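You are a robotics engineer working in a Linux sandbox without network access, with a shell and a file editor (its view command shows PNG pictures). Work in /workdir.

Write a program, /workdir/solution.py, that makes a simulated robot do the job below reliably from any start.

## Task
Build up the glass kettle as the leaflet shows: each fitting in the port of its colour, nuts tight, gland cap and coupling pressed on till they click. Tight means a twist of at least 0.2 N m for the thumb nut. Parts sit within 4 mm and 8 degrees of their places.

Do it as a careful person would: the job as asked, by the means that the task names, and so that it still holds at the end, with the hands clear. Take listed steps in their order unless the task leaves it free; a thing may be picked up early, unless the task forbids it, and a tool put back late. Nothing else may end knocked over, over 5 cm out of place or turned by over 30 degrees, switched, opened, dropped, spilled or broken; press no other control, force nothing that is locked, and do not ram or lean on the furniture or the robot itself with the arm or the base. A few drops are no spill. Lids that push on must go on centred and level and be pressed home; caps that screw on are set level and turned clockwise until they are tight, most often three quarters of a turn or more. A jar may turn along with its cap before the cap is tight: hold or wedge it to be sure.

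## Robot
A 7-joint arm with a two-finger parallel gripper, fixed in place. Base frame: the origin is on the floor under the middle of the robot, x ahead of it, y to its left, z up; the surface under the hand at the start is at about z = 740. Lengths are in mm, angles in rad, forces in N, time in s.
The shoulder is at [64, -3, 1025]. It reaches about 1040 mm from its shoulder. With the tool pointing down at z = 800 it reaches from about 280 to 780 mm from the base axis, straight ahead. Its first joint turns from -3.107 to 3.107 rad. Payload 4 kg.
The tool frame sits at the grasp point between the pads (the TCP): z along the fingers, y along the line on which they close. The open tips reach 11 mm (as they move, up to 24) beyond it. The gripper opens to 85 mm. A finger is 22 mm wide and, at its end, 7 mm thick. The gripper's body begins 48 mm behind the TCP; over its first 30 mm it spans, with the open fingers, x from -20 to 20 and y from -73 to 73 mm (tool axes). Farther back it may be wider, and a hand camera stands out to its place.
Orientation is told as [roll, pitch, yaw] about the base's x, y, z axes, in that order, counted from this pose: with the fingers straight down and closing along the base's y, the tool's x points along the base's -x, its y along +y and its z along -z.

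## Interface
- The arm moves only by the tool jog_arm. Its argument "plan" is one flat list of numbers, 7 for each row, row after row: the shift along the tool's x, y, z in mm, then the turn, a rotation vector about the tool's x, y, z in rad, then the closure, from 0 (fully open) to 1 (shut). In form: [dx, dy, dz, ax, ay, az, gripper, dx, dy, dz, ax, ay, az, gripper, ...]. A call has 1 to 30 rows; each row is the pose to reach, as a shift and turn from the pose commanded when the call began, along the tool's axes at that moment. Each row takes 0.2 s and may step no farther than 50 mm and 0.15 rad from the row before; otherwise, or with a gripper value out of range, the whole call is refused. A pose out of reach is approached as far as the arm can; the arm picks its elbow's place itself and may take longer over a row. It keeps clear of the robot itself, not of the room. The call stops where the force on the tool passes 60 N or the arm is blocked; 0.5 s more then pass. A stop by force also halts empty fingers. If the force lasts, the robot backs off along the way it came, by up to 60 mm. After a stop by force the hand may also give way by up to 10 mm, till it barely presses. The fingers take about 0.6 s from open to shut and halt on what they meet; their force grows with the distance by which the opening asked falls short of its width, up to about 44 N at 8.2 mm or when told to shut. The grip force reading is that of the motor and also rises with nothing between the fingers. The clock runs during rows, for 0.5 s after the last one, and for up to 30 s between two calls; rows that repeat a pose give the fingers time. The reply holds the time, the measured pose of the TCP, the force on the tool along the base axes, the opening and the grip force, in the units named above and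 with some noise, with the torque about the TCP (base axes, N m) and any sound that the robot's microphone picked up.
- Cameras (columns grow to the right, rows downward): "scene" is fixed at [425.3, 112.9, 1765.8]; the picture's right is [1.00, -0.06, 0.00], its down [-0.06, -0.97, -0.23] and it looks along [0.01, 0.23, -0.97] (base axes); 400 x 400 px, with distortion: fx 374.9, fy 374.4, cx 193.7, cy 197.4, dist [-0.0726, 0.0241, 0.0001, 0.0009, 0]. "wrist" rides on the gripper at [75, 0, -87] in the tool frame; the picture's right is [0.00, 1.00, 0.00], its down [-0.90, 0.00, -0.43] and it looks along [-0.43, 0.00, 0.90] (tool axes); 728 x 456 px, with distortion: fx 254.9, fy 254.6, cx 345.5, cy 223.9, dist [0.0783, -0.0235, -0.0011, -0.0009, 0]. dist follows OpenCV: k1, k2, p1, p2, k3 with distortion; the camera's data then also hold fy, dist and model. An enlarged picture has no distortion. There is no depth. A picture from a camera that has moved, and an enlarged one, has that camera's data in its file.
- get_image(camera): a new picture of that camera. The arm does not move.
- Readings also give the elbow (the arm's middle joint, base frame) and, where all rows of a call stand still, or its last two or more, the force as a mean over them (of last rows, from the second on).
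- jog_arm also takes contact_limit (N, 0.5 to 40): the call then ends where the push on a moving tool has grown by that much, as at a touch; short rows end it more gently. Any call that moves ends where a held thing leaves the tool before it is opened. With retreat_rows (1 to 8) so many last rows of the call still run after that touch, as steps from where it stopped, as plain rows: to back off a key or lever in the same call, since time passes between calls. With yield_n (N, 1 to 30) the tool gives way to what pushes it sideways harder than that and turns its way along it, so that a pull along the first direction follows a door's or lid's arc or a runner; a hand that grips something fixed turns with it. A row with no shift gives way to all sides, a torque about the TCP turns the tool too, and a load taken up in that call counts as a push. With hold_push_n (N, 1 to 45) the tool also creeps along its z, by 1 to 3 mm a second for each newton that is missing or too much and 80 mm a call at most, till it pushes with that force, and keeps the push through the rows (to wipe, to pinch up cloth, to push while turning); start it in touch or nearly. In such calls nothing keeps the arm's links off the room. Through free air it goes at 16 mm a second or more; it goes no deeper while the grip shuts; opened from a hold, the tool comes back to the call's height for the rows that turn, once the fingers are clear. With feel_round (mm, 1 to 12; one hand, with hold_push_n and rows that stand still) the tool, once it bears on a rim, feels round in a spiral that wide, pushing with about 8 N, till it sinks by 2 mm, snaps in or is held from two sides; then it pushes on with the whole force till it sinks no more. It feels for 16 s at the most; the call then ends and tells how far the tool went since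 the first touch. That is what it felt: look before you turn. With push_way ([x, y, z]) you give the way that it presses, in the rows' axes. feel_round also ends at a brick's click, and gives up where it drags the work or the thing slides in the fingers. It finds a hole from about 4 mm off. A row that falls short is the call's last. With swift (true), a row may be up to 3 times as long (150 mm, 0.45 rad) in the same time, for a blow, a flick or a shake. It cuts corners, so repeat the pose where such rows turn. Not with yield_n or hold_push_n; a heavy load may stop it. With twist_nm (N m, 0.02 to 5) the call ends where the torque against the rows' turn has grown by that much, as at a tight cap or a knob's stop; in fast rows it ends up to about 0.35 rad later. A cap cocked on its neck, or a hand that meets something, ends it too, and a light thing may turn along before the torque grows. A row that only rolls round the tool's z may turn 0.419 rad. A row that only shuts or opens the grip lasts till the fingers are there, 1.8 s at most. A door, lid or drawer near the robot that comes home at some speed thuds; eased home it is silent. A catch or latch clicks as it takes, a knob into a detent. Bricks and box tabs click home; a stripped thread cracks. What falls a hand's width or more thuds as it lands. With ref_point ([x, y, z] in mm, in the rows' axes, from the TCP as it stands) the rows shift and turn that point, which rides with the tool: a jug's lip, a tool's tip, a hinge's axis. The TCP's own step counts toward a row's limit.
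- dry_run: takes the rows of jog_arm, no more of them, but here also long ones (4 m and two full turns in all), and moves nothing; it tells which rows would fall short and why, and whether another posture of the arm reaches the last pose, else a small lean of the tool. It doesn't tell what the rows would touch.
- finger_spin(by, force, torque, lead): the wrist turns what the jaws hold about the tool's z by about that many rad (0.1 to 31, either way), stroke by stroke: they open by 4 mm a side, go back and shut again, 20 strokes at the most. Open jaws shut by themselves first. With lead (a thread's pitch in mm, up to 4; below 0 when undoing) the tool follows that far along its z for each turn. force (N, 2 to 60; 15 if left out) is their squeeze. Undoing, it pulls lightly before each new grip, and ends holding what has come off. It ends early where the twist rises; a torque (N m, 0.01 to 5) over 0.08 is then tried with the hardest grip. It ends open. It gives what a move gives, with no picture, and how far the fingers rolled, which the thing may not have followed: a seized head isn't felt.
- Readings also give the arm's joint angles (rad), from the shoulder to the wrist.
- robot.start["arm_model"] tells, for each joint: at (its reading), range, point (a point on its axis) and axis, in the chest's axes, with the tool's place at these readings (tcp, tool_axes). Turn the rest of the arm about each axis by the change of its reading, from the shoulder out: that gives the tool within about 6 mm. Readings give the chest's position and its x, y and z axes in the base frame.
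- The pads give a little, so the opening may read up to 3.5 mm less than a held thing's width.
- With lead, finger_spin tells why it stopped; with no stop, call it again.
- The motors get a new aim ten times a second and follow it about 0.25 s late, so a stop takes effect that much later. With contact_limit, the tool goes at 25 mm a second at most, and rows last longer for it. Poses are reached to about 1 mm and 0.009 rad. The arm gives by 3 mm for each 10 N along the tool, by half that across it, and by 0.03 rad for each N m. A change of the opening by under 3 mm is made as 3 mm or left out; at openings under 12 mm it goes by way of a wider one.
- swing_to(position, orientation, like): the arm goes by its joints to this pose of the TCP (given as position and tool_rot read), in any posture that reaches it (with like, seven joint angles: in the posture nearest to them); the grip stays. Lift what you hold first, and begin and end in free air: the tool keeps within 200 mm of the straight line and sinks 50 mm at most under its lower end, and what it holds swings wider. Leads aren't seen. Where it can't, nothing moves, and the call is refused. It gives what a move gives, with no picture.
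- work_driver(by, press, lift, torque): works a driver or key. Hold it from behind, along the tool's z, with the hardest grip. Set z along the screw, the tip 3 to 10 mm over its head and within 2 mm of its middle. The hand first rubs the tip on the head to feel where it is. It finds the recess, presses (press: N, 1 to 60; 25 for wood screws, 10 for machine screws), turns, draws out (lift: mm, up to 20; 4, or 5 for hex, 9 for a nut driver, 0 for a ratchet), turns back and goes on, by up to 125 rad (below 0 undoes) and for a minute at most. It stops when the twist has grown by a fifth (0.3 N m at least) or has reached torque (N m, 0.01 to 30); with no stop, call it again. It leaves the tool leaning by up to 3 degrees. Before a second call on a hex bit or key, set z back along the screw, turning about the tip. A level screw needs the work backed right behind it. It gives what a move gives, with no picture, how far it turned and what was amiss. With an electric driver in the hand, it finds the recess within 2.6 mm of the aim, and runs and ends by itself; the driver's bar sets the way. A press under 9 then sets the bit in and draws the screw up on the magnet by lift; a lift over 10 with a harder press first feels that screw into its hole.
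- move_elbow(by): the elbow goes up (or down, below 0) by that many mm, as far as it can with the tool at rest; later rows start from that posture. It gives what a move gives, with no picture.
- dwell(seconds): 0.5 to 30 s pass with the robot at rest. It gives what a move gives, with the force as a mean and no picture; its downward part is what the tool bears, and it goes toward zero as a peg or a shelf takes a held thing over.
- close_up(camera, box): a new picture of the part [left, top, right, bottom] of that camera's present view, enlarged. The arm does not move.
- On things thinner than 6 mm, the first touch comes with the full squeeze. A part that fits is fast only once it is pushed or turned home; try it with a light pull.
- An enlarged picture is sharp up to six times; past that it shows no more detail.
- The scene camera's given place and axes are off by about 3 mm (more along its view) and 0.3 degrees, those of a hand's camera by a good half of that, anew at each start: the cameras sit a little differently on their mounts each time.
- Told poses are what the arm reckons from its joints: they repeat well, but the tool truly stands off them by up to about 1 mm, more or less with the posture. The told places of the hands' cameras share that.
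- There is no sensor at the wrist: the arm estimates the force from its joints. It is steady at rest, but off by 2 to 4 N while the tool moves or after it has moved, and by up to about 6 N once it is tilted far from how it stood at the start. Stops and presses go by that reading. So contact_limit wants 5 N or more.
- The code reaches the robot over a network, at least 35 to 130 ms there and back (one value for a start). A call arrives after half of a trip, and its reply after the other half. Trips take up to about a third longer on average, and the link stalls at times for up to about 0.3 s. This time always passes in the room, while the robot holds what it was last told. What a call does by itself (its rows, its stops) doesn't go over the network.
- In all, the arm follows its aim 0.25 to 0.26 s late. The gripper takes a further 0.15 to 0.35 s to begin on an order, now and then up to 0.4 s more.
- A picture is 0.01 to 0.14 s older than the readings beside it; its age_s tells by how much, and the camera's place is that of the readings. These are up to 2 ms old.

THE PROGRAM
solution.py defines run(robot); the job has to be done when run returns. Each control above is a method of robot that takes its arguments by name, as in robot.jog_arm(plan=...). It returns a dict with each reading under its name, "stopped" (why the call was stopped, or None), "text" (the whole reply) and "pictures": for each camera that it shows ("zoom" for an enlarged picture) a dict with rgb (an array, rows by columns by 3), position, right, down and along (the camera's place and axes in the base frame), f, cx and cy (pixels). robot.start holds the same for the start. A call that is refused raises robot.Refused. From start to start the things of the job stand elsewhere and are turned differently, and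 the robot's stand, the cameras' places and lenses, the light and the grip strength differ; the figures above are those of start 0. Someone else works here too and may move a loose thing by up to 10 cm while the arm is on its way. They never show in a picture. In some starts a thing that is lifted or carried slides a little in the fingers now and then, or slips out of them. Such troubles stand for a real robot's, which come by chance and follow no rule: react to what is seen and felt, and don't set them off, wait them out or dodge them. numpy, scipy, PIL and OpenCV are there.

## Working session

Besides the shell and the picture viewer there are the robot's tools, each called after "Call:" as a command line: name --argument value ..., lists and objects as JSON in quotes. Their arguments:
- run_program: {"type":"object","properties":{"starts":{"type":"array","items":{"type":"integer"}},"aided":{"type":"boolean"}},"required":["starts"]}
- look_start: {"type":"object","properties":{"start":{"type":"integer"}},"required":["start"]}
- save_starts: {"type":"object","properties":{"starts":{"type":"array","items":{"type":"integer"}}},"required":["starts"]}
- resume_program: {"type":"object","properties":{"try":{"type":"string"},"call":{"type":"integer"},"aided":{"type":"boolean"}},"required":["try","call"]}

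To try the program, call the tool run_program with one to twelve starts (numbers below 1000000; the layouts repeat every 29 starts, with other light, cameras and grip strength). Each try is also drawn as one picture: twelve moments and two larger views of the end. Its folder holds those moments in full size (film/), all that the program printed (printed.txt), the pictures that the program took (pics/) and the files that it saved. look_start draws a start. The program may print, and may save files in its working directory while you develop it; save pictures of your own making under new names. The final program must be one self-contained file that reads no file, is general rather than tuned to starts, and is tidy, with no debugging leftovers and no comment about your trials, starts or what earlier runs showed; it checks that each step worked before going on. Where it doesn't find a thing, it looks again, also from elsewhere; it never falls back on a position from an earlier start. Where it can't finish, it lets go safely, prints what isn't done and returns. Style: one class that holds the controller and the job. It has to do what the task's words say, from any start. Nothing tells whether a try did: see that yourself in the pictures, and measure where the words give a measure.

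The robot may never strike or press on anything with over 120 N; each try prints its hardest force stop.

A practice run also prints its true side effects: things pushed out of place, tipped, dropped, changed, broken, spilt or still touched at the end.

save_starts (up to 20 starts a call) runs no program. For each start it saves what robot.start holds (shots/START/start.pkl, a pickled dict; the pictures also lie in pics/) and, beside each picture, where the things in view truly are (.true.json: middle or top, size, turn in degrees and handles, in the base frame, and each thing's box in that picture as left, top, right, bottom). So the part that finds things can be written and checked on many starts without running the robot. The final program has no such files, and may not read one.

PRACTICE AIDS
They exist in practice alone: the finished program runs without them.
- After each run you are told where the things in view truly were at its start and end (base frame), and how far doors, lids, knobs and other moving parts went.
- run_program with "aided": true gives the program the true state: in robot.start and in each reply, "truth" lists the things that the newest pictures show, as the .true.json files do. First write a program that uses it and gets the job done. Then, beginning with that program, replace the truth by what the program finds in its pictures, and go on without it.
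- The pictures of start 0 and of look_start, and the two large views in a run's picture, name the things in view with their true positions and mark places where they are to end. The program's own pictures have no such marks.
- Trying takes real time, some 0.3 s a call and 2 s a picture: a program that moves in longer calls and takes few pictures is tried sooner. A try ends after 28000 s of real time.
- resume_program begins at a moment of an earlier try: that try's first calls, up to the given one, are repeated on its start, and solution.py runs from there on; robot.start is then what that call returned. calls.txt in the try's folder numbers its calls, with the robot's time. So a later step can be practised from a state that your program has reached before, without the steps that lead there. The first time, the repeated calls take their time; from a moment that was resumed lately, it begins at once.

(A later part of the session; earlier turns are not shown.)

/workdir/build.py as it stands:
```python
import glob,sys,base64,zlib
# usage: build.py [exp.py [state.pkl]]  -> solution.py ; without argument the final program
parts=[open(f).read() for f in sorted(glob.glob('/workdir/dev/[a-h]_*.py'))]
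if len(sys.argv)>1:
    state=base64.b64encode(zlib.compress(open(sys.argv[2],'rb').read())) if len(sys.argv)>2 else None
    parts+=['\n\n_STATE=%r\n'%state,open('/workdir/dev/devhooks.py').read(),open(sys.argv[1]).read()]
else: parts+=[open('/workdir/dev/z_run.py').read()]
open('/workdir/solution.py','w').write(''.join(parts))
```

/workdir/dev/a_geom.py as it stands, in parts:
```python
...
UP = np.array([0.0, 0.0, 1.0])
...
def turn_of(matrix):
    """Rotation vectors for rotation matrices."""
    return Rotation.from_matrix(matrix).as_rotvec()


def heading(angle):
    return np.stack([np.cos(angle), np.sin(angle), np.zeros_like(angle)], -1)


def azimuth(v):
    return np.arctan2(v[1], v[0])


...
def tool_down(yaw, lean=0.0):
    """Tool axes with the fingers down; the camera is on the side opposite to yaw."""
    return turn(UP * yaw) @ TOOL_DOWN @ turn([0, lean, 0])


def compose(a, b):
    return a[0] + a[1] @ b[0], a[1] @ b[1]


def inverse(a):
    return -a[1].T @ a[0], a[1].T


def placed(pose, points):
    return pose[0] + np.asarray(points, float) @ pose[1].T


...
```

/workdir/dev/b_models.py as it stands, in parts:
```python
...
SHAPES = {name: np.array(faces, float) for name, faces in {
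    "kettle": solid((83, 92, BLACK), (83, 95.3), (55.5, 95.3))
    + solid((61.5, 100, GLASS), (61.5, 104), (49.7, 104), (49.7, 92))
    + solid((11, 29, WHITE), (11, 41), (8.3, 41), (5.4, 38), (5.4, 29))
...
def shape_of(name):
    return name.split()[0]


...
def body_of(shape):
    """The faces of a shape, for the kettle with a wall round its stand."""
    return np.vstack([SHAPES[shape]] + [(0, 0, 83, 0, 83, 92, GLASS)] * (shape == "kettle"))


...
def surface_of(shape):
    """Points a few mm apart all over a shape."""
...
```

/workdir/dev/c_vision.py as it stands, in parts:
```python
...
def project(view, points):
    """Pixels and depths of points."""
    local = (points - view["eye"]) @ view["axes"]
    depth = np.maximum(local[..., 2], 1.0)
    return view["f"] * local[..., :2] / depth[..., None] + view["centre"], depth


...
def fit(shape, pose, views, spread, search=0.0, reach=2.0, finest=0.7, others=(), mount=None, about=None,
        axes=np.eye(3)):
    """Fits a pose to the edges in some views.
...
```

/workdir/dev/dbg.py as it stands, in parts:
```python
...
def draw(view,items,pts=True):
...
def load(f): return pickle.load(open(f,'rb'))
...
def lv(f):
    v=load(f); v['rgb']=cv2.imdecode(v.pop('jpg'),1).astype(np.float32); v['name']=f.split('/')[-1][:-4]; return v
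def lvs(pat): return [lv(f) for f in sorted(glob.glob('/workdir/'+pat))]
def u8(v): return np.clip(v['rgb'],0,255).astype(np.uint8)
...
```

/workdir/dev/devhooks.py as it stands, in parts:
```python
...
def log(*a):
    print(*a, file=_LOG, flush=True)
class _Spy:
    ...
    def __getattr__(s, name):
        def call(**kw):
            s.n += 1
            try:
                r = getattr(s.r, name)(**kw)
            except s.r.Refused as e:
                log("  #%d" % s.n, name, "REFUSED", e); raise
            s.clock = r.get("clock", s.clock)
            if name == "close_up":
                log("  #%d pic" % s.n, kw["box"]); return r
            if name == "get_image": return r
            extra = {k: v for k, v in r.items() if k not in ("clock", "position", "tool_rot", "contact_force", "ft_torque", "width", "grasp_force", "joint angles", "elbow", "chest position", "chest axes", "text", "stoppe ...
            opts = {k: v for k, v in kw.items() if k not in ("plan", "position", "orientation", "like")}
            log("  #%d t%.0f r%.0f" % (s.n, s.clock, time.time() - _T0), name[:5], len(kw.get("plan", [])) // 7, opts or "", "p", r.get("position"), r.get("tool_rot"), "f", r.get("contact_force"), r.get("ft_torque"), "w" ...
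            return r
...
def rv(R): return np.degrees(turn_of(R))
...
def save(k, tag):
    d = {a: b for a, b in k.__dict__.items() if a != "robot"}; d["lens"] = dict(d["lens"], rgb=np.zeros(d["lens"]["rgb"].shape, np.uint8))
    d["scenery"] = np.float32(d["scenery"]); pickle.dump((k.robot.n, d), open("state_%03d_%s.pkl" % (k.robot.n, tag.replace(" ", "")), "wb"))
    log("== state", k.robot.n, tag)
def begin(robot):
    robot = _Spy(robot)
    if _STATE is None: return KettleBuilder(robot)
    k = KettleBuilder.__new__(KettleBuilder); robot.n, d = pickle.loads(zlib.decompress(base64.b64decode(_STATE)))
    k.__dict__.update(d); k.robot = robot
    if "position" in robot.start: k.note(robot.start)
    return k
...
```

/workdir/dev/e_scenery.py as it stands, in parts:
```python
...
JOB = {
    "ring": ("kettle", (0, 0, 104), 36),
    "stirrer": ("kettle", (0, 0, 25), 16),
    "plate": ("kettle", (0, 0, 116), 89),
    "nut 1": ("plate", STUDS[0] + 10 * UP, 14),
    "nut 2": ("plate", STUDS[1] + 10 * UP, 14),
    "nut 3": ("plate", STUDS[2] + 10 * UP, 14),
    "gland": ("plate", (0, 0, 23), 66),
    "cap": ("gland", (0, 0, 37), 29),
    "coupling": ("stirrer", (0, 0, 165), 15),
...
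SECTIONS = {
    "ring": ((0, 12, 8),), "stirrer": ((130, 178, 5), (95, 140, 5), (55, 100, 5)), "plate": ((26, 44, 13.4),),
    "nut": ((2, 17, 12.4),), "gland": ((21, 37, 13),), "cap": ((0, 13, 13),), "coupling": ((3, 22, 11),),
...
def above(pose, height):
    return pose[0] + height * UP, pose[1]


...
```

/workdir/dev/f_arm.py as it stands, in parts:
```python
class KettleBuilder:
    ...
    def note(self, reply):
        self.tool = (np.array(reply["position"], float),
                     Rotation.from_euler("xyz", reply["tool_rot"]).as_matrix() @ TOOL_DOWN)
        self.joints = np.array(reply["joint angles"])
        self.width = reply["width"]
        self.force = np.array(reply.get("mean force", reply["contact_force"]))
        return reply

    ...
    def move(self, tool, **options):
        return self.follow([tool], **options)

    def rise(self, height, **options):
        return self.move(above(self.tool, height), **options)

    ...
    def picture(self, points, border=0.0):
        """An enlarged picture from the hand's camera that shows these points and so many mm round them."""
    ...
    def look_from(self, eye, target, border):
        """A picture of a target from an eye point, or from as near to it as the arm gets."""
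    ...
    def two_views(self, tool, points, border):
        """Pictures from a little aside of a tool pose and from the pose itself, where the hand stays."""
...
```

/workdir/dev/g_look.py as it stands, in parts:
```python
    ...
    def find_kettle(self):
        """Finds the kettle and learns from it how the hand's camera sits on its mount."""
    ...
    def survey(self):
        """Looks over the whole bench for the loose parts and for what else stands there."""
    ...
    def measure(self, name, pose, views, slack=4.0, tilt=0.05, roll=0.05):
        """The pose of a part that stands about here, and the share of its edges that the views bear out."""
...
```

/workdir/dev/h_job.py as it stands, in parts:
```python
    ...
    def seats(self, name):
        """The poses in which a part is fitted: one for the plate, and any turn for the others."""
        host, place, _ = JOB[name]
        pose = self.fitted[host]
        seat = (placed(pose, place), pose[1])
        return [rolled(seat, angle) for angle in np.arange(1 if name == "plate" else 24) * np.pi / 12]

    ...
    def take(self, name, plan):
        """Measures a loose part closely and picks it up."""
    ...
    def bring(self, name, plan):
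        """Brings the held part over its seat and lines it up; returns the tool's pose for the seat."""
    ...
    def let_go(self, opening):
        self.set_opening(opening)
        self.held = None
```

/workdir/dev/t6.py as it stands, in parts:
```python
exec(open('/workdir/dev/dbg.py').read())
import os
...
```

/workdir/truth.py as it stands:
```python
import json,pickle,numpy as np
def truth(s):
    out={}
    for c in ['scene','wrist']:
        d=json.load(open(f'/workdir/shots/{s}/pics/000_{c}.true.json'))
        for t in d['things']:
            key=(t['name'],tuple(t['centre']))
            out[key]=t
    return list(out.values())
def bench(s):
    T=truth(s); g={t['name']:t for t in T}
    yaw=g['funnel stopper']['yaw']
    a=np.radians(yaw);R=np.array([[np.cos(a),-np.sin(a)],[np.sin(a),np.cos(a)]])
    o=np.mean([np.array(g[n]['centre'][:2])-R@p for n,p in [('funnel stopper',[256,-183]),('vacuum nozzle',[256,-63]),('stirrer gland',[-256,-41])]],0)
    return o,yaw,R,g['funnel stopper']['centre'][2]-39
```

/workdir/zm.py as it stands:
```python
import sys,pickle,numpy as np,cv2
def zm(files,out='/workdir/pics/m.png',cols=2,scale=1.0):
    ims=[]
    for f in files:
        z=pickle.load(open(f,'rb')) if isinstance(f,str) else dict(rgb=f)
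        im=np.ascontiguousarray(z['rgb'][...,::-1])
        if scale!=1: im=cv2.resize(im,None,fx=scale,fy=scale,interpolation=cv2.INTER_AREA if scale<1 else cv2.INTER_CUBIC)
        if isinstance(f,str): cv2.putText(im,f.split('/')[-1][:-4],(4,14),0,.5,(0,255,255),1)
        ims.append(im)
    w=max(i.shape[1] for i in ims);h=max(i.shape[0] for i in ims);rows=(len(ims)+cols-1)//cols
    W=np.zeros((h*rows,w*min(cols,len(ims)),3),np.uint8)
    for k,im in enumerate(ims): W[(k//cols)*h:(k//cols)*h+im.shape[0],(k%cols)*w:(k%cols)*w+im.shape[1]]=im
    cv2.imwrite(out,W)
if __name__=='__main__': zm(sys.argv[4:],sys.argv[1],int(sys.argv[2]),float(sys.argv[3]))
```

```bash
cd /workdir && grep -v " pic " runs/011_start0/log.txt | cut -c1-230 | sed -n '1,4p;/^kettle/p;/dict_keys/,$p'; cat > dev/show.py <<'E'
exec(open('/workdir/dev/dbg.py').read())
# show.py RUN [cols] fitfiles-or-view-numbers
run=sys.argv[1]; ims=[]
for a in sys.argv[2:]:
    if a.isdigit(): v=lv(f'/workdir/runs/{run}/v{int(a):03d}.pkl'); im=u8(v); cv2.putText(im,a,(4,18),0,.6,(255,255,0),1); ims.append(im); continue
    for f in sorted(glob.glob(f'/workdir/runs/{run}/fit{a}*.pkl')):
        shape,pose,ns=load(f)
        for n in ns[-1:] if '_' in a else ns:
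            im=draw(lv(f'/workdir/runs/{run}/v{n:03d}.pkl'),[(shape,pose)]); cv2.putText(im,f'{n} {shape}',(4,18),0,.6,(255,255,0),1); ims.append(im)
zm(ims,cols=2 if len(ims)<5 else 3,scale=.8 if len(ims)<5 else .6)
E
python3 dev/show.py 011_start0 '*'
```

```text
  #1 t1 r1 jog_a 1  p [313.7, 347.0, 1063.6] [0.0, 0.0, 0.0] f [0.0, 0.3, 0.0] [-0.03, -0.01, 0.0] w 85.2 0.1 q3 -0.0  
  #2 t8 r5 swing 0  p [443.8, 404.2, 1040.2] [0.002, -0.001, -2.33] f [-0.5, 0.1, -0.6] [-0.18, -0.09, 0.02] w 85.2 0.0 q3 0.0  
  #3 t9 r5 jog_a 2  p [443.8, 404.2, 1040.0] [0.002, -0.001, -2.33] f [-0.4, 0.2, -0.6] [-0.2, -0.1, 0.03] w 85.2 0.1 q3 0.0  
  #5 t12 r8 jog_a 4  p [442.1, 407.8, 1009.5] [-0.004, 0.005, -2.33] f [-0.9, -0.1, -0.2] [-0.21, -0.15, 0.01] w 85.2 0.1 q3 -0.0  
kettle [443.98 408.91 740.  ] [  0.04  -0.04 -44.93] [ 2.45  1.81  1.16  1.86 -0.41 -1.44]
dict_keys(['plate', 'ring', 'coupling', 'stopper', 'nozzle', 'nut 1', 'nut 2', 'nut 3', 'funnel', 'pocket', 'condenser', 'stirrer', 'thermometer', 'cap', 'gland']) 19437
== state 72 survey
PLAN ring {'cost': np.float64(0.86), 'on': array([36.8, 36.8, 27. ]), 'width': np.int64(16), 'opening': np.int64(38), 'lean': np.float64(0.0), 'end': array([407.1, 372. , 870.9]), 'short': np.int64(0), 'release': np.int64(38)} cpu
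  #73 t117 r124 jog_a 1  p [681.7, 266.0, 1083.0] [-0.073, 0.155, -2.757] f [-0.6, -0.4, 0.4] [-0.11, -0.03, -0.02] w 38.4 0.1 q3 0.0  
  #74 t122 r127 swing 0  p [500.1, 251.0, 868.1] [-0.01, 0.0, 2.354] f [-1.2, 0.1, -0.2] [-0.17, -0.07, 0.02] w 38.4 0.0 q3 0.0  
  #75 t123 r127 jog_a 2  p [500.4, 252.1, 867.9] [-0.009, 0.0, 2.356] f [-1.8, 0.3, -0.1] [-0.18, -0.16, 0.01] w 38.4 0.2 q3 0.0  
  #77 t124 r129 jog_a 4  p [450.3, 201.7, 828.1] [0.0, -0.002, 2.358] f [-1.7, -0.3, 0.0] [-0.03, -0.18, 0.02] w 38.4 0.0 q3 0.0  
MEASURE ring d [-0.5   0.17 -1.09] tilt 0.3 at [413.35 165.71 739.47] axis [  0.    -0.11 100.  ] support 0.86 cpu 0.2
  #79 t125 r131 jog_a 1  p [449.6, 203.1, 801.2] [0.002, -0.002, 2.358] f [-0.9, -0.3, 0.9] [-0.01, -0.16, 0.11] w 38.4 0.2 q3 0.0  
  #80 t127 r132 jog_a 1 {'contact_limit': 8.0} p [450.8, 202.0, 766.8] [0.0, -0.002, 2.358] f [-1.3, -0.3, -0.3] [-0.13, -0.15, 0.09] w 38.4 0.1 q3 0.0  
  #81 t128 r134 jog_a 1  p [450.4, 202.3, 766.9] [-0.006, 0.005, 2.358] f [-1.1, 0.4, -0.6] [-0.24, -0.06, 0.05] w 16.8 38.2 q3 0.0  
  #82 t130 r135 jog_a 4  p [451.2, 202.6, 797.6] [-0.003, 0.0, 2.356] f [-0.6, -0.3, -1.3] [-0.12, -0.07, 0.06] w 16.8 38.6 q3 0.0  
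  #83 t131 r137 jog_a 3  p [450.4, 202.1, 902.0] [-0.002, 0.0, 2.358] f [-0.4, 0.4, -0.7] [-0.1, -0.17, 0.12] w 16.8 38.5 q3 0.0  
  #84 t140 r149 swing 0  p [358.0, 322.5, 961.8] [-0.002, -0.002, -0.786] f [-1.7, 0.4, -1.3] [-0.27, -0.13, 0.25] w 16.8 38.0 q3 -0.0  
  #85 t141 r151 jog_a 2  p [357.9, 322.5, 961.9] [-0.002, -0.002, -0.786] f [-1.8, 0.4, -1.3] [-0.26, -0.13, 0.26] w 16.8 38.5 q3 -0.0  
  #87 t143 r154 jog_a 4  p [406.7, 372.4, 922.2] [0.005, 0.005, -0.785] f [0.4, 0.2, 0.5] [-0.19, 0.11, 0.06] w 16.8 38.3 q3 0.0  
HELD ring d [ 0.84 -0.77 -0.31] tilt 0.1 [ 0.12 -0.02 -0.48] support 0.8058381469707993
MEASURE kettle d [-0.14 -0.02 -0.07] tilt 0.2 at [443.84 408.88 739.93] axis [ -0.04   0.23 100.  ] support 0.69 cpu 0.2
  #89 t144 r156 jog_a 1  p [407.8, 372.6, 912.2] [-0.002, 0.002, -0.778] f [-1.3, 0.6, -0.6] [-0.3, -0.24, 0.04] w 16.8 38.1 q3 0.0  
  #90 t146 r160 jog_a 1 {'contact_limit': 6.0} p [407.7, 372.3, 869.8] [-0.003, 0.002, -0.789] f [-0.2, -0.8, -1.0] [-0.06, -0.02, 0.07] w 16.8 38.4 q3 -0.0  
short [-0.09 -0.22 -1.17]
  #91 t147 r161 jog_a 1  p [407.8, 372.3, 869.9] [-0.003, 0.002, -0.789] f [-1.1, -0.9, -1.5] [0.02, -0.21, 0.07] w 38.0 0.0 q3 -0.0  
  #92 t148 r162 jog_a 3  p [407.6, 372.2, 950.2] [-0.001, 0.002, -0.789] f [-0.2, -0.5, -0.6] [-0.08, 0.12, 0.02] w 38.0 0.1 q3 0.0  
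MEASURE ring d [ 2.    1.2  -2.48] tilt 1.6 at [445.8  410.31 841.45] axis [-2.25 -1.54 99.96] support 0.94 cpu 0.1
  #94 t149 r163 jog_a 1  p [407.6, 372.2, 950.1] [-0.003, 0.002, -0.789] f [-0.2, -0.4, -0.4] [-0.08, 0.11, 0.02] w 38.0 0.0 q3 0.0  
== state 94 ring
```

View /workdir/pics/m.png

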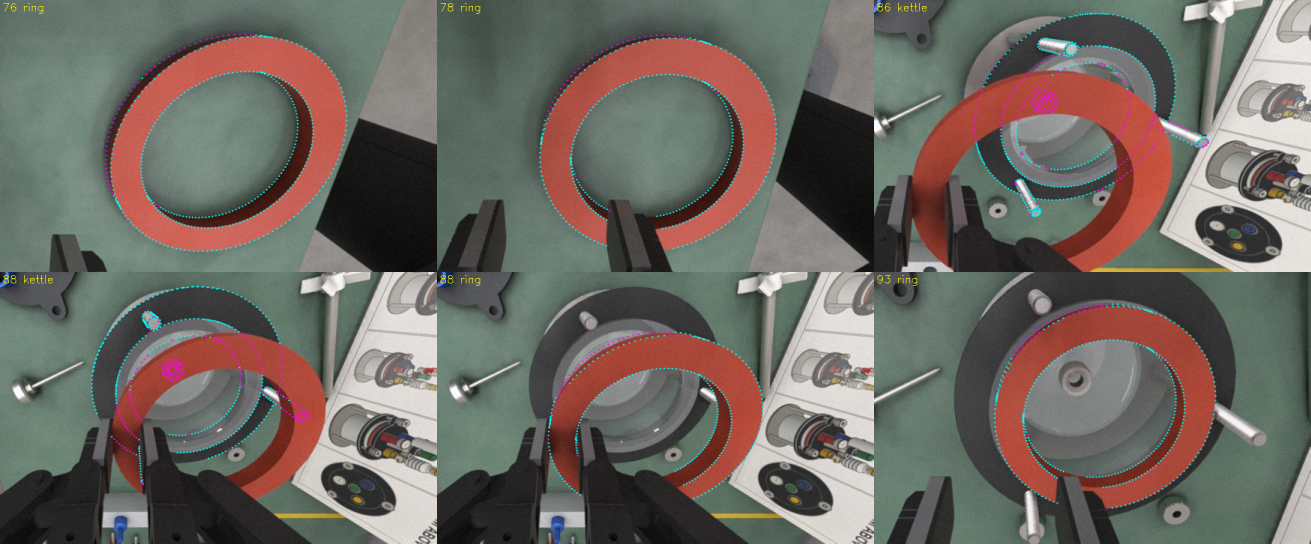

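```bash
cd /workdir && cat > dev/x4.py <<'E'
def run(robot):
    k=begin(robot); K=k.fitted['kettle']
    for a in (-2.2,-0.9):
        t=placed(K,55*heading(a)+100*UP); k.look_from(placed(K,190*heading(a+.9)+215*UP),t,45); k.picture(K[0]+100*UP,90)
E
python3 build.py dev/x4.py runs/011_start0/state_094_ring.pkl; python3 zm.py pics/m.png 2 1 runs/006_start0/z00[13]*.pkl
```

```text
(no output)
```

Call:
resume_program --try "011_start0" --call 94

```text
start 0: the program ran to its end; ended at 166 s after 10 calls; force stops 0; side effects: none; picture: runs/012_start0/film.png
truly, at the start (base frame, mm): paddle stirrer middle [551.0, 563.0, 755.0], turned 75.0 degrees; seal ring middle [414.0, 166.0, 746.0], turned -135.0 degrees; head plate middle [232.0, 379.0, 762.0], turned 129.0 degrees; stirrer gland middle [234.0, 561.0, 817.0], turned -45.0 degrees; thermometer pocket middle [321.0, 484.0, 749.0], turned 158.0 degrees; stem thermometer middle [352.0, 291.0, 750.0], turned -25.0 degrees; dropping funnel middle [671.0, 237.0, 757.0], turned -165.0 degrees; funnel stopper middle [496.0, 98.0, 779.0], turned -45.0 degrees; coil condenser middle [595.0, 101.0, 803.0], turned -172.0 degrees; vacuum nozzle middle [581.0, 183.0, 788.0], turned -45.0 degrees; gland cap middle [376.0, 631.0, 747.0], turned -59.0 degrees; stirrer coupling middle [561.0, 363.0, 751.0], turned -20.0 degrees; thumb nut middle [538.0, 275.0, 748.0], turned 6.0 degrees; thumb nut middle [621.0, 389.0, 748.0], turned -8.0 degrees; thumb nut middle [404.0, 545.0, 748.0], turned 23.0 degrees; glass kettle middle [444.0, 409.0, 810.0], turned -45.0 degrees
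truly, at the end (base frame, mm): paddle stirrer middle [551.0, 563.0, 755.0], turned 75.0 degrees; seal ring middle [446.0, 410.0, 848.0], turned 45.0 degrees; head plate middle [232.0, 379.0, 762.0], turned 129.0 degrees; stirrer gland middle [234.0, 561.0, 817.0], turned -45.0 degrees; thermometer pocket middle [321.0, 484.0, 749.0], turned 158.0 degrees; stem thermometer middle [352.0, 291.0, 750.0], turned -25.0 degrees; funnel stopper middle [496.0, 98.0, 779.0], turned -45.0 degrees; coil condenser middle [595.0, 101.0, 803.0], turned -172.0 degrees; gland cap middle [376.0, 631.0, 747.0], turned -59.0 degrees; thumb nut middle [538.0, 275.0, 748.0], turned 6.0 degrees; thumb nut middle [621.0, 389.0, 748.0], turned -8.0 degrees; thumb nut middle [404.0, 545.0, 748.0], turned 23.0 degrees; glass kettle middle [444.0, 409.0, 810.0], turned -45.0 degrees; red plug middle [649.0, 89.0, 747.0], turned -48.0 degrees; green plug middle [689.0, 113.0, 747.0], turned -32.0 degrees; white plug middle [617.0, 58.0, 747.0], turned -26.0 degrees
```

View /workdir/pics/m.png

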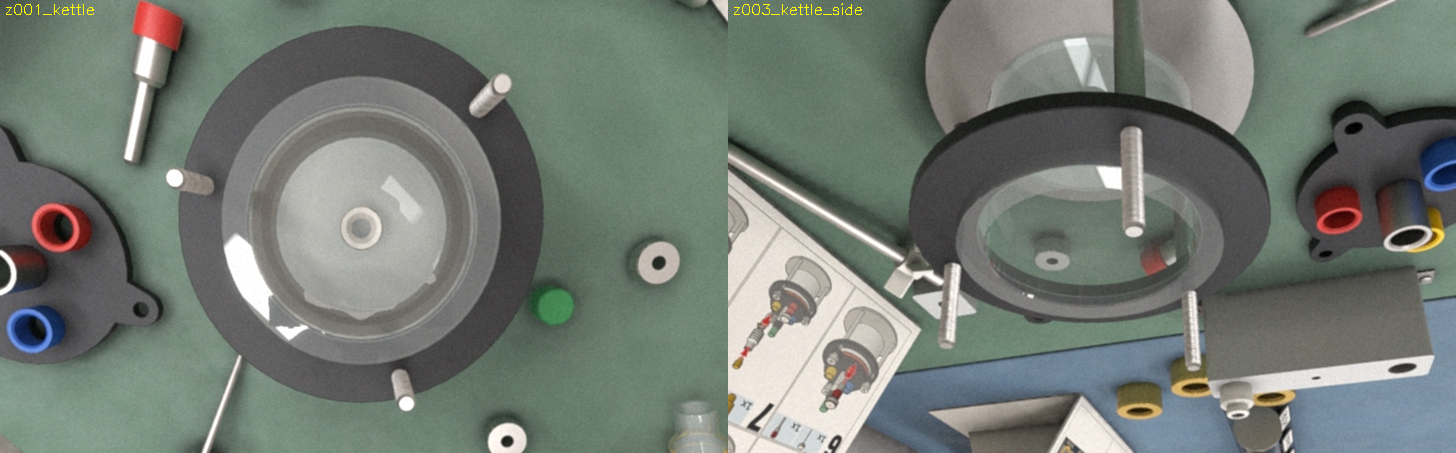

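```bash
cd /workdir && ls runs/012_start0; cat runs/012_start0/log.txt | cut -c1-150 | head -3; python3 dev/show.py 012_start0 $(ls runs/012_start0 | grep -oP '^v\K\d+')
```

```text
calls.txt
film
film.png
log.txt
pics
printed.txt
solution.py
v098.pkl
v099.pkl
v103.pkl
v104.pkl
  #95 t150 r112 jog_a 1  p [407.6, 372.4, 950.2] [-0.004, 0.002, -0.789] f [-0.2, -0.4, -0.4] [-0.08, 0.11, 0.02] w 38.0 0.0 q3 0.0  
  #96 t160 r117 swing 0  p [390.5, 349.6, 936.1] [0.258, -0.674, 1.017] f [-0.6, -0.6, -0.6] [0.07, 0.05, -0.13] w 38.0 0.1 q3 0.0  
  #97 t160 r118 jog_a 2  p [390.6, 349.4, 935.1] [0.272, -0.678, 1.0] f [-0.6, -0.7, -0.1] [0.05, 0.01, -0.16] w 38.0 0.1 q3 0.0  
```

View /workdir/pics/m.png

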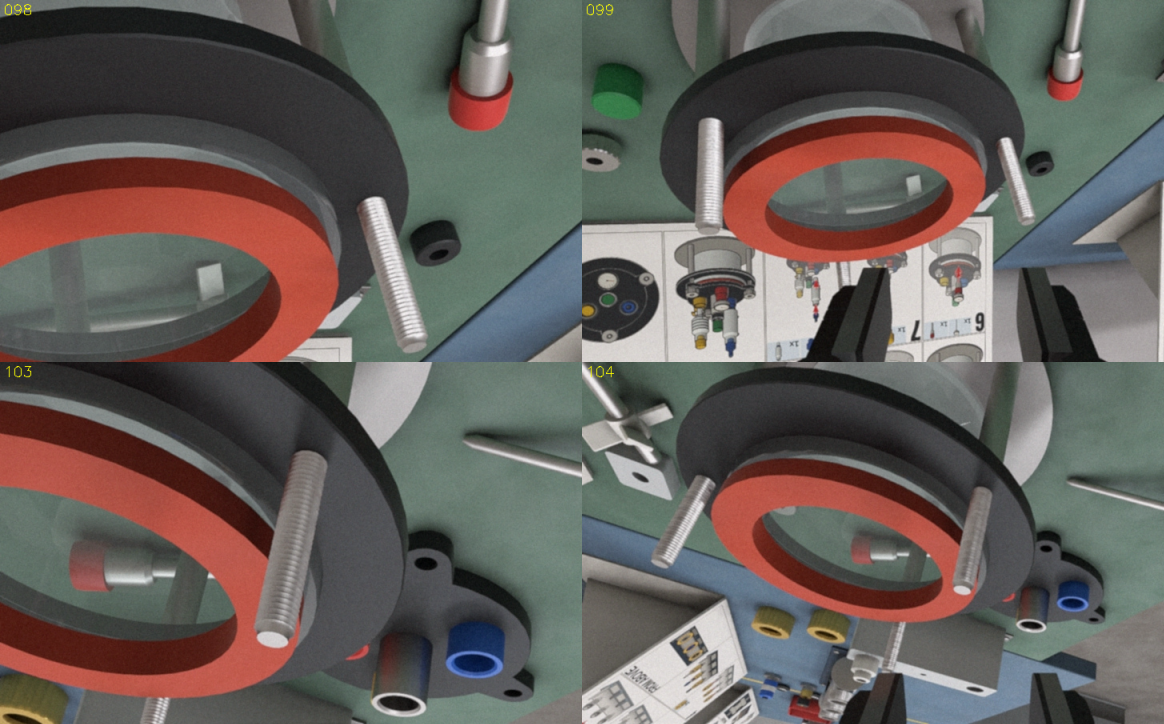

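```bash
cd /workdir && cat > /tmp/a.py <<'E'
exec(open('/workdir/dev/dbg.py').read())
n,S=load('runs/011_start0/state_094_ring.pkl'); K=S['fitted']['kettle']; R=S['fitted']['ring']
vs=lvs('runs/012_start0/v*.pkl')+lvs('runs/011_start0/v093.pkl'); ims=[]
for g in ([0,1],[2,3],[4],[0,1,2,3,4]):
    V=[vs[i] for i in g]
    k,s=fit('kettle',K,V,[3,3,3,.01,.01,.01],search=4,reach=3,finest=.5,others=[('ring',R)])
    r,s2=fit('ring',R,V,[3,3,3,.05,.05,.01],search=4,reach=3,finest=.5)
    rel=compose(inverse(k),r); print(k[0]-K[0],turn_of(k[1]@K[1].T)*57,s,'ring',rel[0],rel[1][:,2]*57,s2)
    if len(g)==2: ims+=[draw(V[0],[('kettle',k),('ring',r)]),draw(V[1],[('kettle',k),('ring',r)])]
zm(ims,cols=2)
E
python3 /tmp/a.py
```

```text
[-0.49   2.404 -3.185] [ 0.977  0.089 -0.019] 0.5297636579092533 ring [  0.028   4.44  104.727] [-1.679  0.834 56.969] 0.6653478752173914
[-1.494 -0.059  3.999] [ 0.103  0.674 -0.195] 0.4046021049758188 ring [ 0.494  2.23  97.706] [-0.749 -1.952 56.962] 0.8079727589976483
[-0.138  0.057 -0.252] [-0.118  0.039  0.064] 0.7465827667721897 ring [  0.612   2.26  101.654] [-0.247 -1.596 56.977] 0.8750846975696701
[-0.193  0.252 -0.115] [ 0.082 -0.081 -0.153] 0.52597602556326 ring [  0.574   2.246 101.721] [-0.204 -1.366 56.983] 0.8106739786726789
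```

View /workdir/pics/m.png

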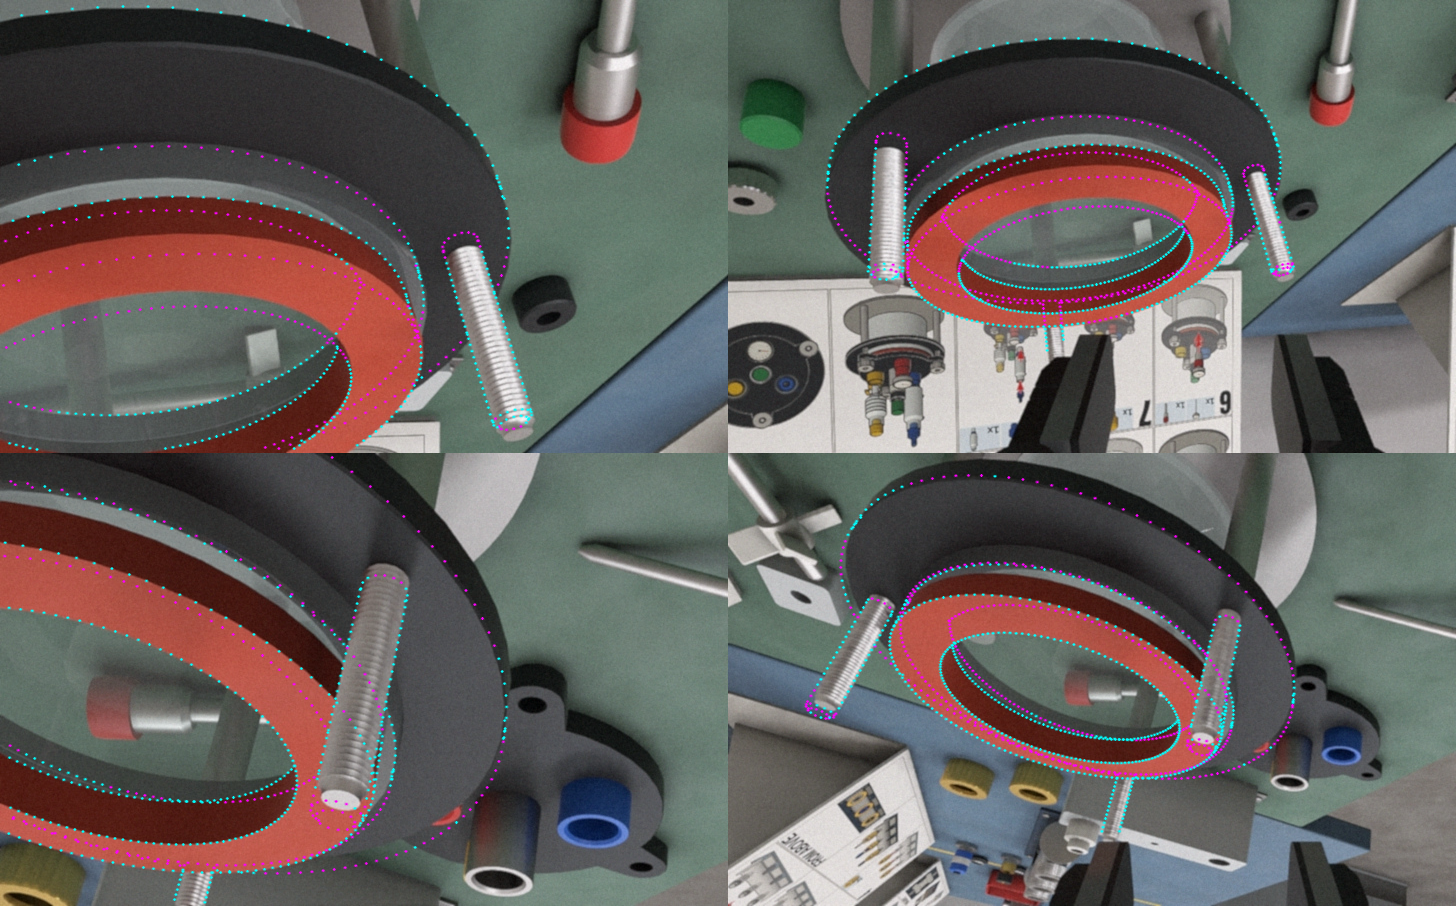

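```bash
cd /workdir && cat > /tmp/a.py <<'E'
exec(open('/workdir/dev/dbg.py').read())
n,S=load('runs/011_start0/state_094_ring.pkl'); K=S['fitted']['kettle']; R=S['fitted']['ring']
vs=lvs('runs/012_start0/v*.pkl')+lvs('runs/011_start0/v093.pkl')+lvs('runs/011_start0/v00[5-9].pkl')
print([v['name'] for v in vs])
R,s=fit('ring',R,vs[:5],[3,3,3,.05,.05,.01],search=4,reach=3,finest=.5)
ims=[]
r,z=np.meshgrid(np.arange(35,90,.1),np.arange(125,85,-.1))
def tile(v,az):
    P=placed(K,r[...,None]*heading(az)+z[...,None]*UP); px=project(v,P)[0].astype(np.float32)
    im=cv2.remap(np.clip((v['rgb']/255)**.6*255,0,255).astype(np.uint8),px,None,cv2.INTER_CUBIC)
    for rr in range(40,90,10): cv2.line(im,((rr-35)*10,0),((rr-35)*10,400),(255,255,0),1); cv2.putText(im,str(rr),((rr-35)*10,12),0,.4,(255,255,0))
    for zz in range(90,125,5): cv2.line(im,(0,(125-zz)*10),(550,(125-zz)*10),(0,255,255),1); cv2.putText(im,str(zz),(0,(125-zz)*10),0,.4,(0,255,255))
    cv2.putText(im,v['name']+' az %.0f'%np.degrees(az),(300,390),0,.5,(255,0,0)); return im
for v in (vs[1],vs[3]):
    az=azimuth(placed(inverse(K),v['eye']))
    ims+=[tile(v,az),tile(vs[4],az),tile(vs[-1],az)]
    ims+=[tile(v,az+np.pi),tile(vs[4],az+np.pi),tile(vs[-1],az+np.pi)]
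zm(ims[:6],cols=3)
E
python3 /tmp/a.py
```

```text
['v098', 'v099', 'v103', 'v104', 'v093', 'v006', 'v008']
```

View /workdir/pics/m.png

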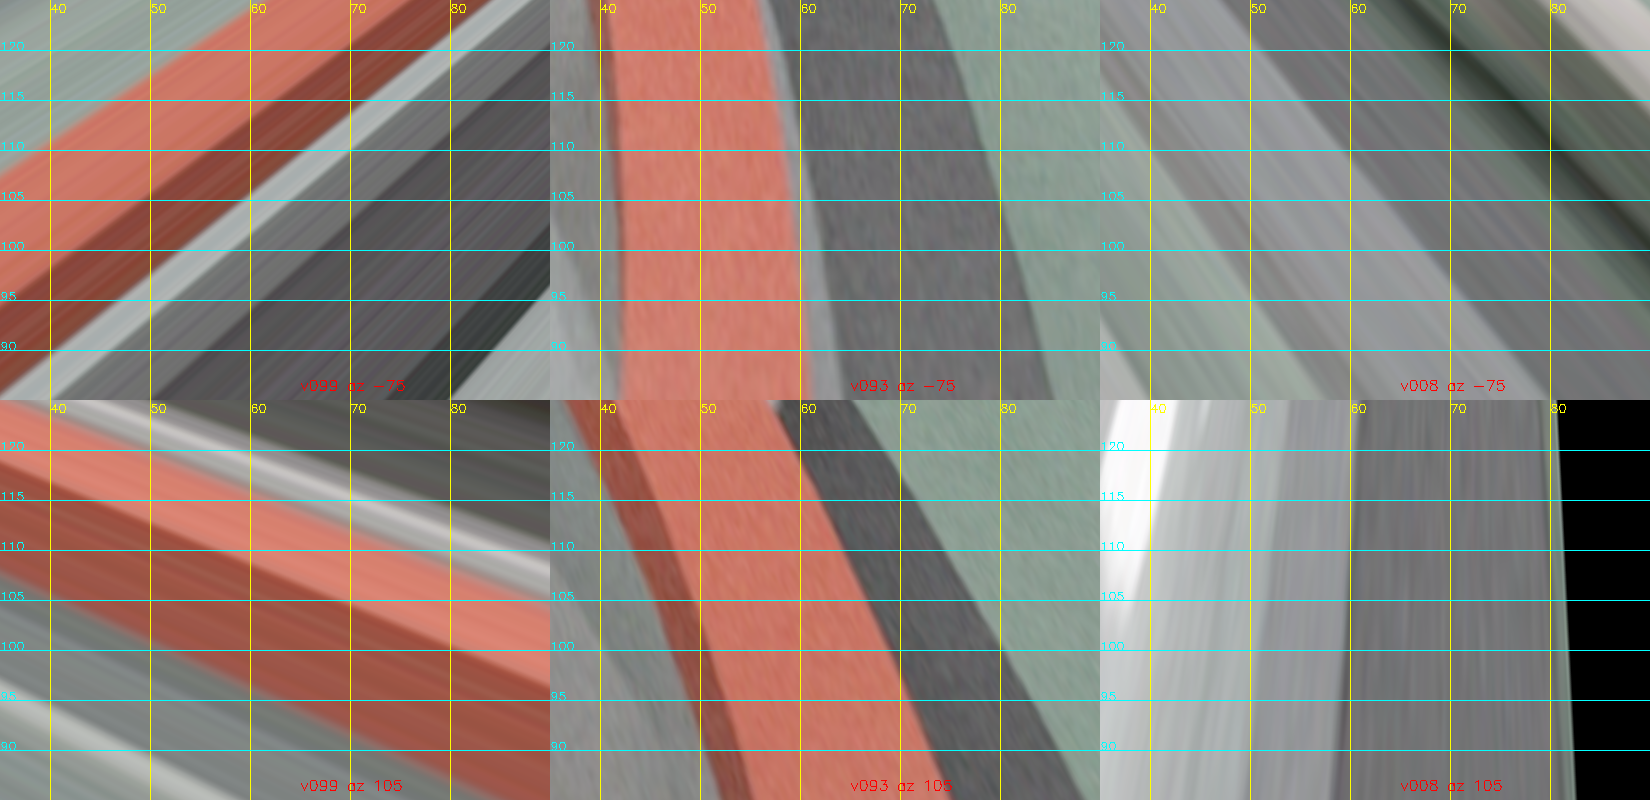

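```bash
cd /workdir && sed -i 's/solid((83, 92, BLACK), (83, 95.3), (55.5, 95.3))/solid((83, 89.3, BLACK), (83, 95.3), (55.5, 95.3))/; s/+ solid((61.5, 100, GLASS), (61.5, 104)/+ solid((61.5, 96, GLASS), (61.5, 104)/; s/(0, 0, 83, 0, 83, 92, GLASS)/(0, 0, 83, 0, 83, 89, GLASS)/' dev/b_models.py && sed -i 's/"ring": ((0, 12, 8),)/"ring": ((2, 12, 8),)/; s/"ring": ("kettle", (0, 0, 104), 36)/"ring": ("kettle", (0, 0, 101), 39)/' dev/e_scenery.py && cat > dev/x3.py <<'E'
def step(k,name,deeper=6,limit=6.):
    plan=k.plan(name,k.loose[name],k.seats(name),True)
    k.take(name,plan)
    tool,seat=k.bring(name,plan); way=JOB[name][2]
    k.move(above(tool,way+5),settle=1); k.picture(placed(seat,UP*way),70)
    k.move(above(tool,8),contact_limit=limit)
    log('short',k.tool[0]-tool[0])
    k.move(above(tool,plan['short']-deeper),contact_limit=limit,step=1.5)
    log('short',k.tool[0]-tool[0]); k.picture(placed(seat,UP*way),70)
    k.let_go(plan['release']); k.fitted[name]=seat
    out=placed(seat,surface_of(shape_of(name)))
    k.rise(60); vs=k.two_views(above(k.tool,30),out,20); k.fitted[name]=k.measure(name,seat,vs)[0]; k.rise(0); save(k,name)
def run(robot):
    k=begin(robot)
    if _STATE is None:
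        k.find_kettle(); log('kettle',k.fitted['kettle'][0],rv(k.fitted['kettle'][1]),k.mount*[1,1,1,1e3,1e3,1e3])
        k.survey(); k.rise(0); log(k.loose.keys(),len(k.scenery)); save(k,'survey')
    step(k,'ring')
    name='stirrer'; log(k.plan(name,k.loose[name],k.seats(name),True))
    step(k,'stirrer',10)
E
python3 build.py dev/x3.py runs/011_start0/state_072_survey.pkl
```

```text
(no output)
```

Call:
resume_program --try "011_start0" --call 72

```text
start 0: the program ran to its end; ended at 211 s after 55 calls; force stops 0; side effects: none; picture: runs/013_start0/film.png
truly, at the start (base frame, mm): paddle stirrer middle [551.0, 563.0, 755.0], turned 75.0 degrees; seal ring middle [414.0, 166.0, 746.0], turned -135.0 degrees; head plate middle [232.0, 379.0, 762.0], turned 129.0 degrees; stirrer gland middle [234.0, 561.0, 817.0], turned -45.0 degrees; thermometer pocket middle [321.0, 484.0, 749.0], turned 158.0 degrees; stem thermometer middle [352.0, 291.0, 750.0], turned -25.0 degrees; dropping funnel middle [671.0, 237.0, 757.0], turned -165.0 degrees; funnel stopper middle [496.0, 98.0, 779.0], turned -45.0 degrees; coil condenser middle [595.0, 101.0, 803.0], turned -172.0 degrees; vacuum nozzle middle [581.0, 183.0, 788.0], turned -45.0 degrees; gland cap middle [376.0, 631.0, 747.0], turned -59.0 degrees; stirrer coupling middle [561.0, 363.0, 751.0], turned -20.0 degrees; thumb nut middle [538.0, 275.0, 748.0], turned 6.0 degrees; thumb nut middle [621.0, 389.0, 748.0], turned -8.0 degrees; thumb nut middle [404.0, 545.0, 748.0], turned 23.0 degrees; glass kettle middle [444.0, 409.0, 810.0], turned -45.0 degrees
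truly, at the end (base frame, mm): paddle stirrer middle [444.0, 408.0, 856.0], turned 47.0 degrees; seal ring middle [445.0, 409.0, 846.0], turned 166.0 degrees; head plate middle [232.0, 379.0, 762.0], turned 129.0 degrees; stirrer gland middle [234.0, 561.0, 817.0], turned -45.0 degrees; stem thermometer middle [352.0, 291.0, 750.0], turned -25.0 degrees; dropping funnel middle [671.0, 237.0, 757.0], turned -165.0 degrees; funnel stopper middle [496.0, 98.0, 779.0], turned -45.0 degrees; coil condenser middle [595.0, 101.0, 803.0], turned -172.0 degrees; vacuum nozzle middle [581.0, 183.0, 788.0], turned -45.0 degrees; gland cap middle [376.0, 631.0, 747.0], turned -59.0 degrees; stirrer coupling middle [561.0, 363.0, 751.0], turned -20.0 degrees; thumb nut middle [538.0, 275.0, 748.0], turned 6.0 degrees; thumb nut middle [621.0, 389.0, 748.0], turned -8.0 degrees; thumb nut middle [404.0, 545.0, 748.0], turned 23.0 degrees; glass kettle middle [444.0, 409.0, 810.0], turned -45.0 degrees; leaflet middle [671.0, 635.0, 873.0], turned -45.0 degrees
```

```bash
cd /workdir && cat > L <<'E'
#!/bin/bash
# L RUN [grep-args]: condensed log
grep -v " pic " runs/$1*/log.txt | sed -E 's/np\.(float64|int64)\(([^)]*)\)/\2/g; s/array//g; s/ r[0-9]+ / /; s/jog_a/j/; s/, /,/g' | cut -c1-${W:-210}
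E
chmod +x L; ./L 013 | grep -E "MEAS|HELD|PLAN|short|contact|==|None"
```

```text
PLAN ring {'cost': 1.06,'on': ([36.8,36.8,29. ]),'width': 16,'opening': 38,'lean': 0.0,'end': ([494.1,395.5,870. ]),'short': 0,'release': 38} cpu 0.2
MEASURE ring d [-0.47  0.37 -0.93] tilt 0.2 at [413.38 165.92 739.62] axis [ -0.33  -0.15 100.  ] support 0.85 cpu 0.3
  #80 t127 j 1 {'contact_limit': 8.0} p [450.4,202.5,769.7] [-0.007,0.005,2.357] f [-0.8,-1.3,0.2] [-0.01,-0.1,0.01] w 38.4 0.1 q3 0.0  
HELD ring d [ 0.81 -0.36 -0.38] tilt 0.6 [-0.63 -0.03 -0.47] support 0.793227974848156
MEASURE kettle d [-0.34 -0.08 -0.29] tilt 0.1 at [443.65 408.82 739.71] axis [ -0.1    0.06 100.  ] support 0.63 cpu 0.2
  #91 t142 j 1 {'contact_limit': 6.0} p [493.8,396.0,878.5] [-0.023,0.006,1.318] f [-0.9,0.4,0.1] [-0.23,-0.02,0.03] w 17.2 37.9 q3 0.0  
short [ 0.06 -0.18  7.44]
  #92 t145 j 9 {'contact_limit': 6.0} p [493.9,396.3,870.1] [-0.014,0.005,1.316] f [-0.1,-0.2,-0.7] [-0.15,-0.05,0.04] w 17.2 37.9 q3 0.0 stopped in row 9: the force on the tool changed by as much as was asked;
short [ 0.16  0.12 -0.96]
MEASURE ring d [ 0.65  0.23 -0.82] tilt 0.0 at [444.19 409.1  839.89] axis [ -0.18   0.07 100.  ] support 0.96 cpu 0.3
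== state 100 ring
PLAN stirrer {'cost': 3.4,'on': ([ -8.9, 19.6,121.7]),'width': 10,'opening': 32,'lean': 1.31,'end': ([425.2,398.1,886.7]),'short': 0,'release': 24} cpu 5.5
       [-0.97,-0.  ,-0.26]])),'short': 0,'release': 24}
PLAN stirrer {'cost': 3.4,'on': ([ -8.9, 19.6,121.7]),'width': 10,'opening': 32,'lean': 1.31,'end': ([425.2,398.1,886.7]),'short': 0,'release': 24} cpu 5.0
MEASURE stirrer d [-2.05  0.59 -5.54] tilt 2.7 at [465.75 595.11 764.67] axis [ 93.   -35.44  -9.74] support 0.52 cpu 0.1
  #108 t185 j 1 {'contact_limit': 8.0} p [576.5,541.1,773.0] [0.553,0.321,-0.232] f [-0.5,-1.0,3.5] [-0.07,0.24,-0.12] w 32.0 0.1 q3 -0.1  
HELD stirrer d [-0.71 -0.62  1.57] tilt 0.7 [ 0.02 -0.66  0.35] support 0.3210551408436769
MEASURE kettle d [1.1  0.63 0.2 ] tilt 0.6 at [445.08 409.54 740.2 ] axis [-1.1  -0.3  99.99] support 0.58 cpu 0.1
  #118 t202 j 1 {'contact_limit': 6.0} p [425.3,398.4,894.9] [-0.032,-1.314,0.555] f [-0.6,0.7,0.1] [-0.16,0.37,-0.23] w 10.0 44.2 q3 -0.1  
short [ 0.32 -0.33  8.15]
  #119 t204 j 13 {'contact_limit': 6.0} p [425.0,398.7,886.2] [-0.019,-1.309,0.543] f [-0.9,-0.4,1.3] [-0.1,0.25,-0.11] w 10.0 43.3 q3 -0.1 stopped in row 10: the force on the tool changed by as much as was ask
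short [ 0.02 -0.03 -0.55]
MEASURE stirrer d [-1.87 -1.27  0.41] tilt 1.1 at [442.94 408.19 765.6 ] axis [  0.6    0.48 100.  ] support 0.48 cpu 0.1
== state 127 stirrer
```

```bash
cd /workdir && W=500 ./L 013 | grep -E "^  #(92|119) "; python3 dev/show.py 013_start0 106_ 114_ 117 120 125_ 126_ 2>&1 | tail -1; ls runs/013_start0 | grep fit | tr '\n' ' '
```

```text
  #92 t145 j 9 {'contact_limit': 6.0} p [493.9,396.3,870.1] [-0.014,0.005,1.316] f [-0.1,-0.2,-0.7] [-0.15,-0.05,0.04] w 17.2 37.9 q3 0.0 stopped in row 9: the force on the tool changed by as much as was asked; the commanded pose now lies on the row's line,as far along as the tool got {'stopped in row 9': "the force on the tool changed by as much as was asked; the commanded pose now lies on the row's line,as far along as the tool got"}
  #119 t204 j 13 {'contact_limit': 6.0} p [425.0,398.7,886.2] [-0.019,-1.309,0.543] f [-0.9,-0.4,1.3] [-0.1,0.25,-0.11] w 10.0 43.3 q3 -0.1 stopped in row 10: the force on the tool changed by as much as was asked; the commanded pose now lies on the row's line,as far along as the tool got {'stopped in row 10': "the force on the tool changed by as much as was asked; the commanded pose now lies on the row's line,as far along as the tool got"}
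fit078_ring.pkl fit088_kettle.pkl fit088_ring.pkl fit099_ring.pkl fit106_stirrer.pkl fit115_kettle.pkl fit115_stirrer.pkl fit126_stirrer.pkl 
```

View /workdir/pics/m.png

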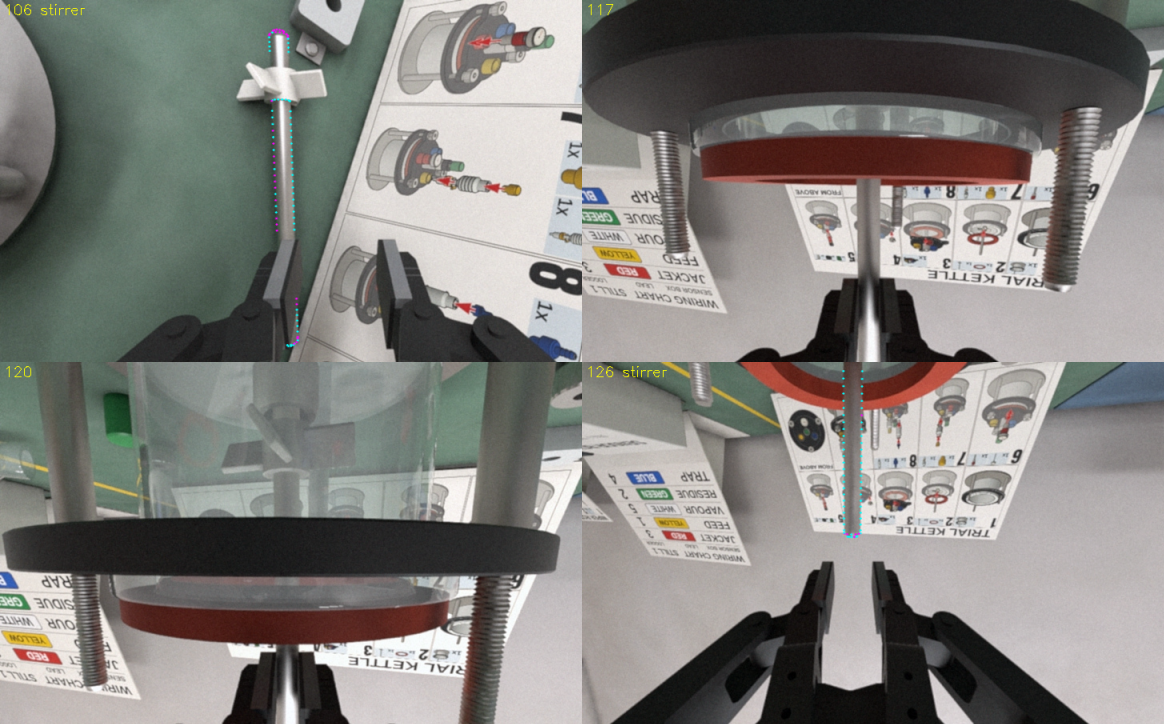

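```bash
cd /workdir && python3 - <<'E'
s=open('dev/e_scenery.py').read()
s=s.replace('(0, 0, 101), 39','(0, 0, 100), 40').replace('(0, 0, 25), 16','(0, 0, 26), 15').replace('(0, 0, 116), 89','(0, 0, 112), 94').replace('10 * UP, 14)','10 * UP, 18)').replace('(0, 0, 23), 66','(0, 0, 23), 71').replace('(0, 0, 37), 29','(0, 0, 37), 34')
open('dev/e_scenery.py','w').write(s)
s=open('dev/x3.py').read()
open('dev/xlib.py','w').write(s[:s.index('def run')])
s=open('dev/devhooks.py').read()
s=s.replace('''"joints allow a turn about the tool's z of", "mean force")}''','''"joints allow a turn about the tool's z of", "mean force") and not k.startswith("stopped in")}''')
s=s.replace('''r["stopped"] or "", extra''','''(r["stopped"] or "").replace("the force on the tool changed by as much as was asked; the commanded pose now lies on the row's line, as far along as the tool got", "TOUCH"), extra''')
s=s.replace('''r.get("position"), r.get("tool_rot"), "f", r.get("contact_force"), r.get("ft_torque"), "w"''','''r.get("position"), r.get("tool_rot"), "f", r.get("contact_force"), "tz", r.get("ft_torque")[2], "w"''')
open('dev/devhooks.py','w').write(s)
s=open('build.py').read()
s=s.replace("open(sys.argv[1]).read()]","open('/workdir/dev/xlib.py').read(),open(sys.argv[1]).read()]")
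open('build.py','w').write(s)
E
cat > dev/x4.py <<'E'
def run(robot):
    k=begin(robot); K=k.fitted['kettle']
    k.opening=85
    over=(K[0]+290*UP,tool_down(azimuth(K[0]-k.base)+np.pi))
    vs=k.two_views(over,placed(K,[0,0,200]),25); k.fitted['stirrer']=k.measure('stirrer',k.fitted['stirrer'],vs)[0]
    step(k,'plate')
    name='nut 1'
    plan=k.plan(name,k.loose[name],k.seats(name),True)
    k.take(name,plan)
    tool,seat=k.bring(name,plan); way=JOB[name][2]
    k.move(above(tool,way+3),settle=1); k.picture(placed(seat,UP*way),40); k.rise(0); save(k,'nutover')
    k.move(above(tool,0),contact_limit=6.,step=1.5); log('short',k.tool[0]-tool[0]); k.picture(placed(seat,UP*way),40)
    for i in range(2):
        r=k.note(k.robot.finger_spin(by=6.3,lead=1.25,torque=0.35,force=25.)); log(r['text'][-600:]); log('short',k.tool[0]-tool[0])
        k.picture(placed(seat,UP*way),40)
E
python3 build.py dev/x4.py runs/013_start0/state_127_stirrer.pkl; tail -2 runs/013_start0/calls.txt
```

```text
126 210.1 s close_up
127 210.9 s jog_arm
```

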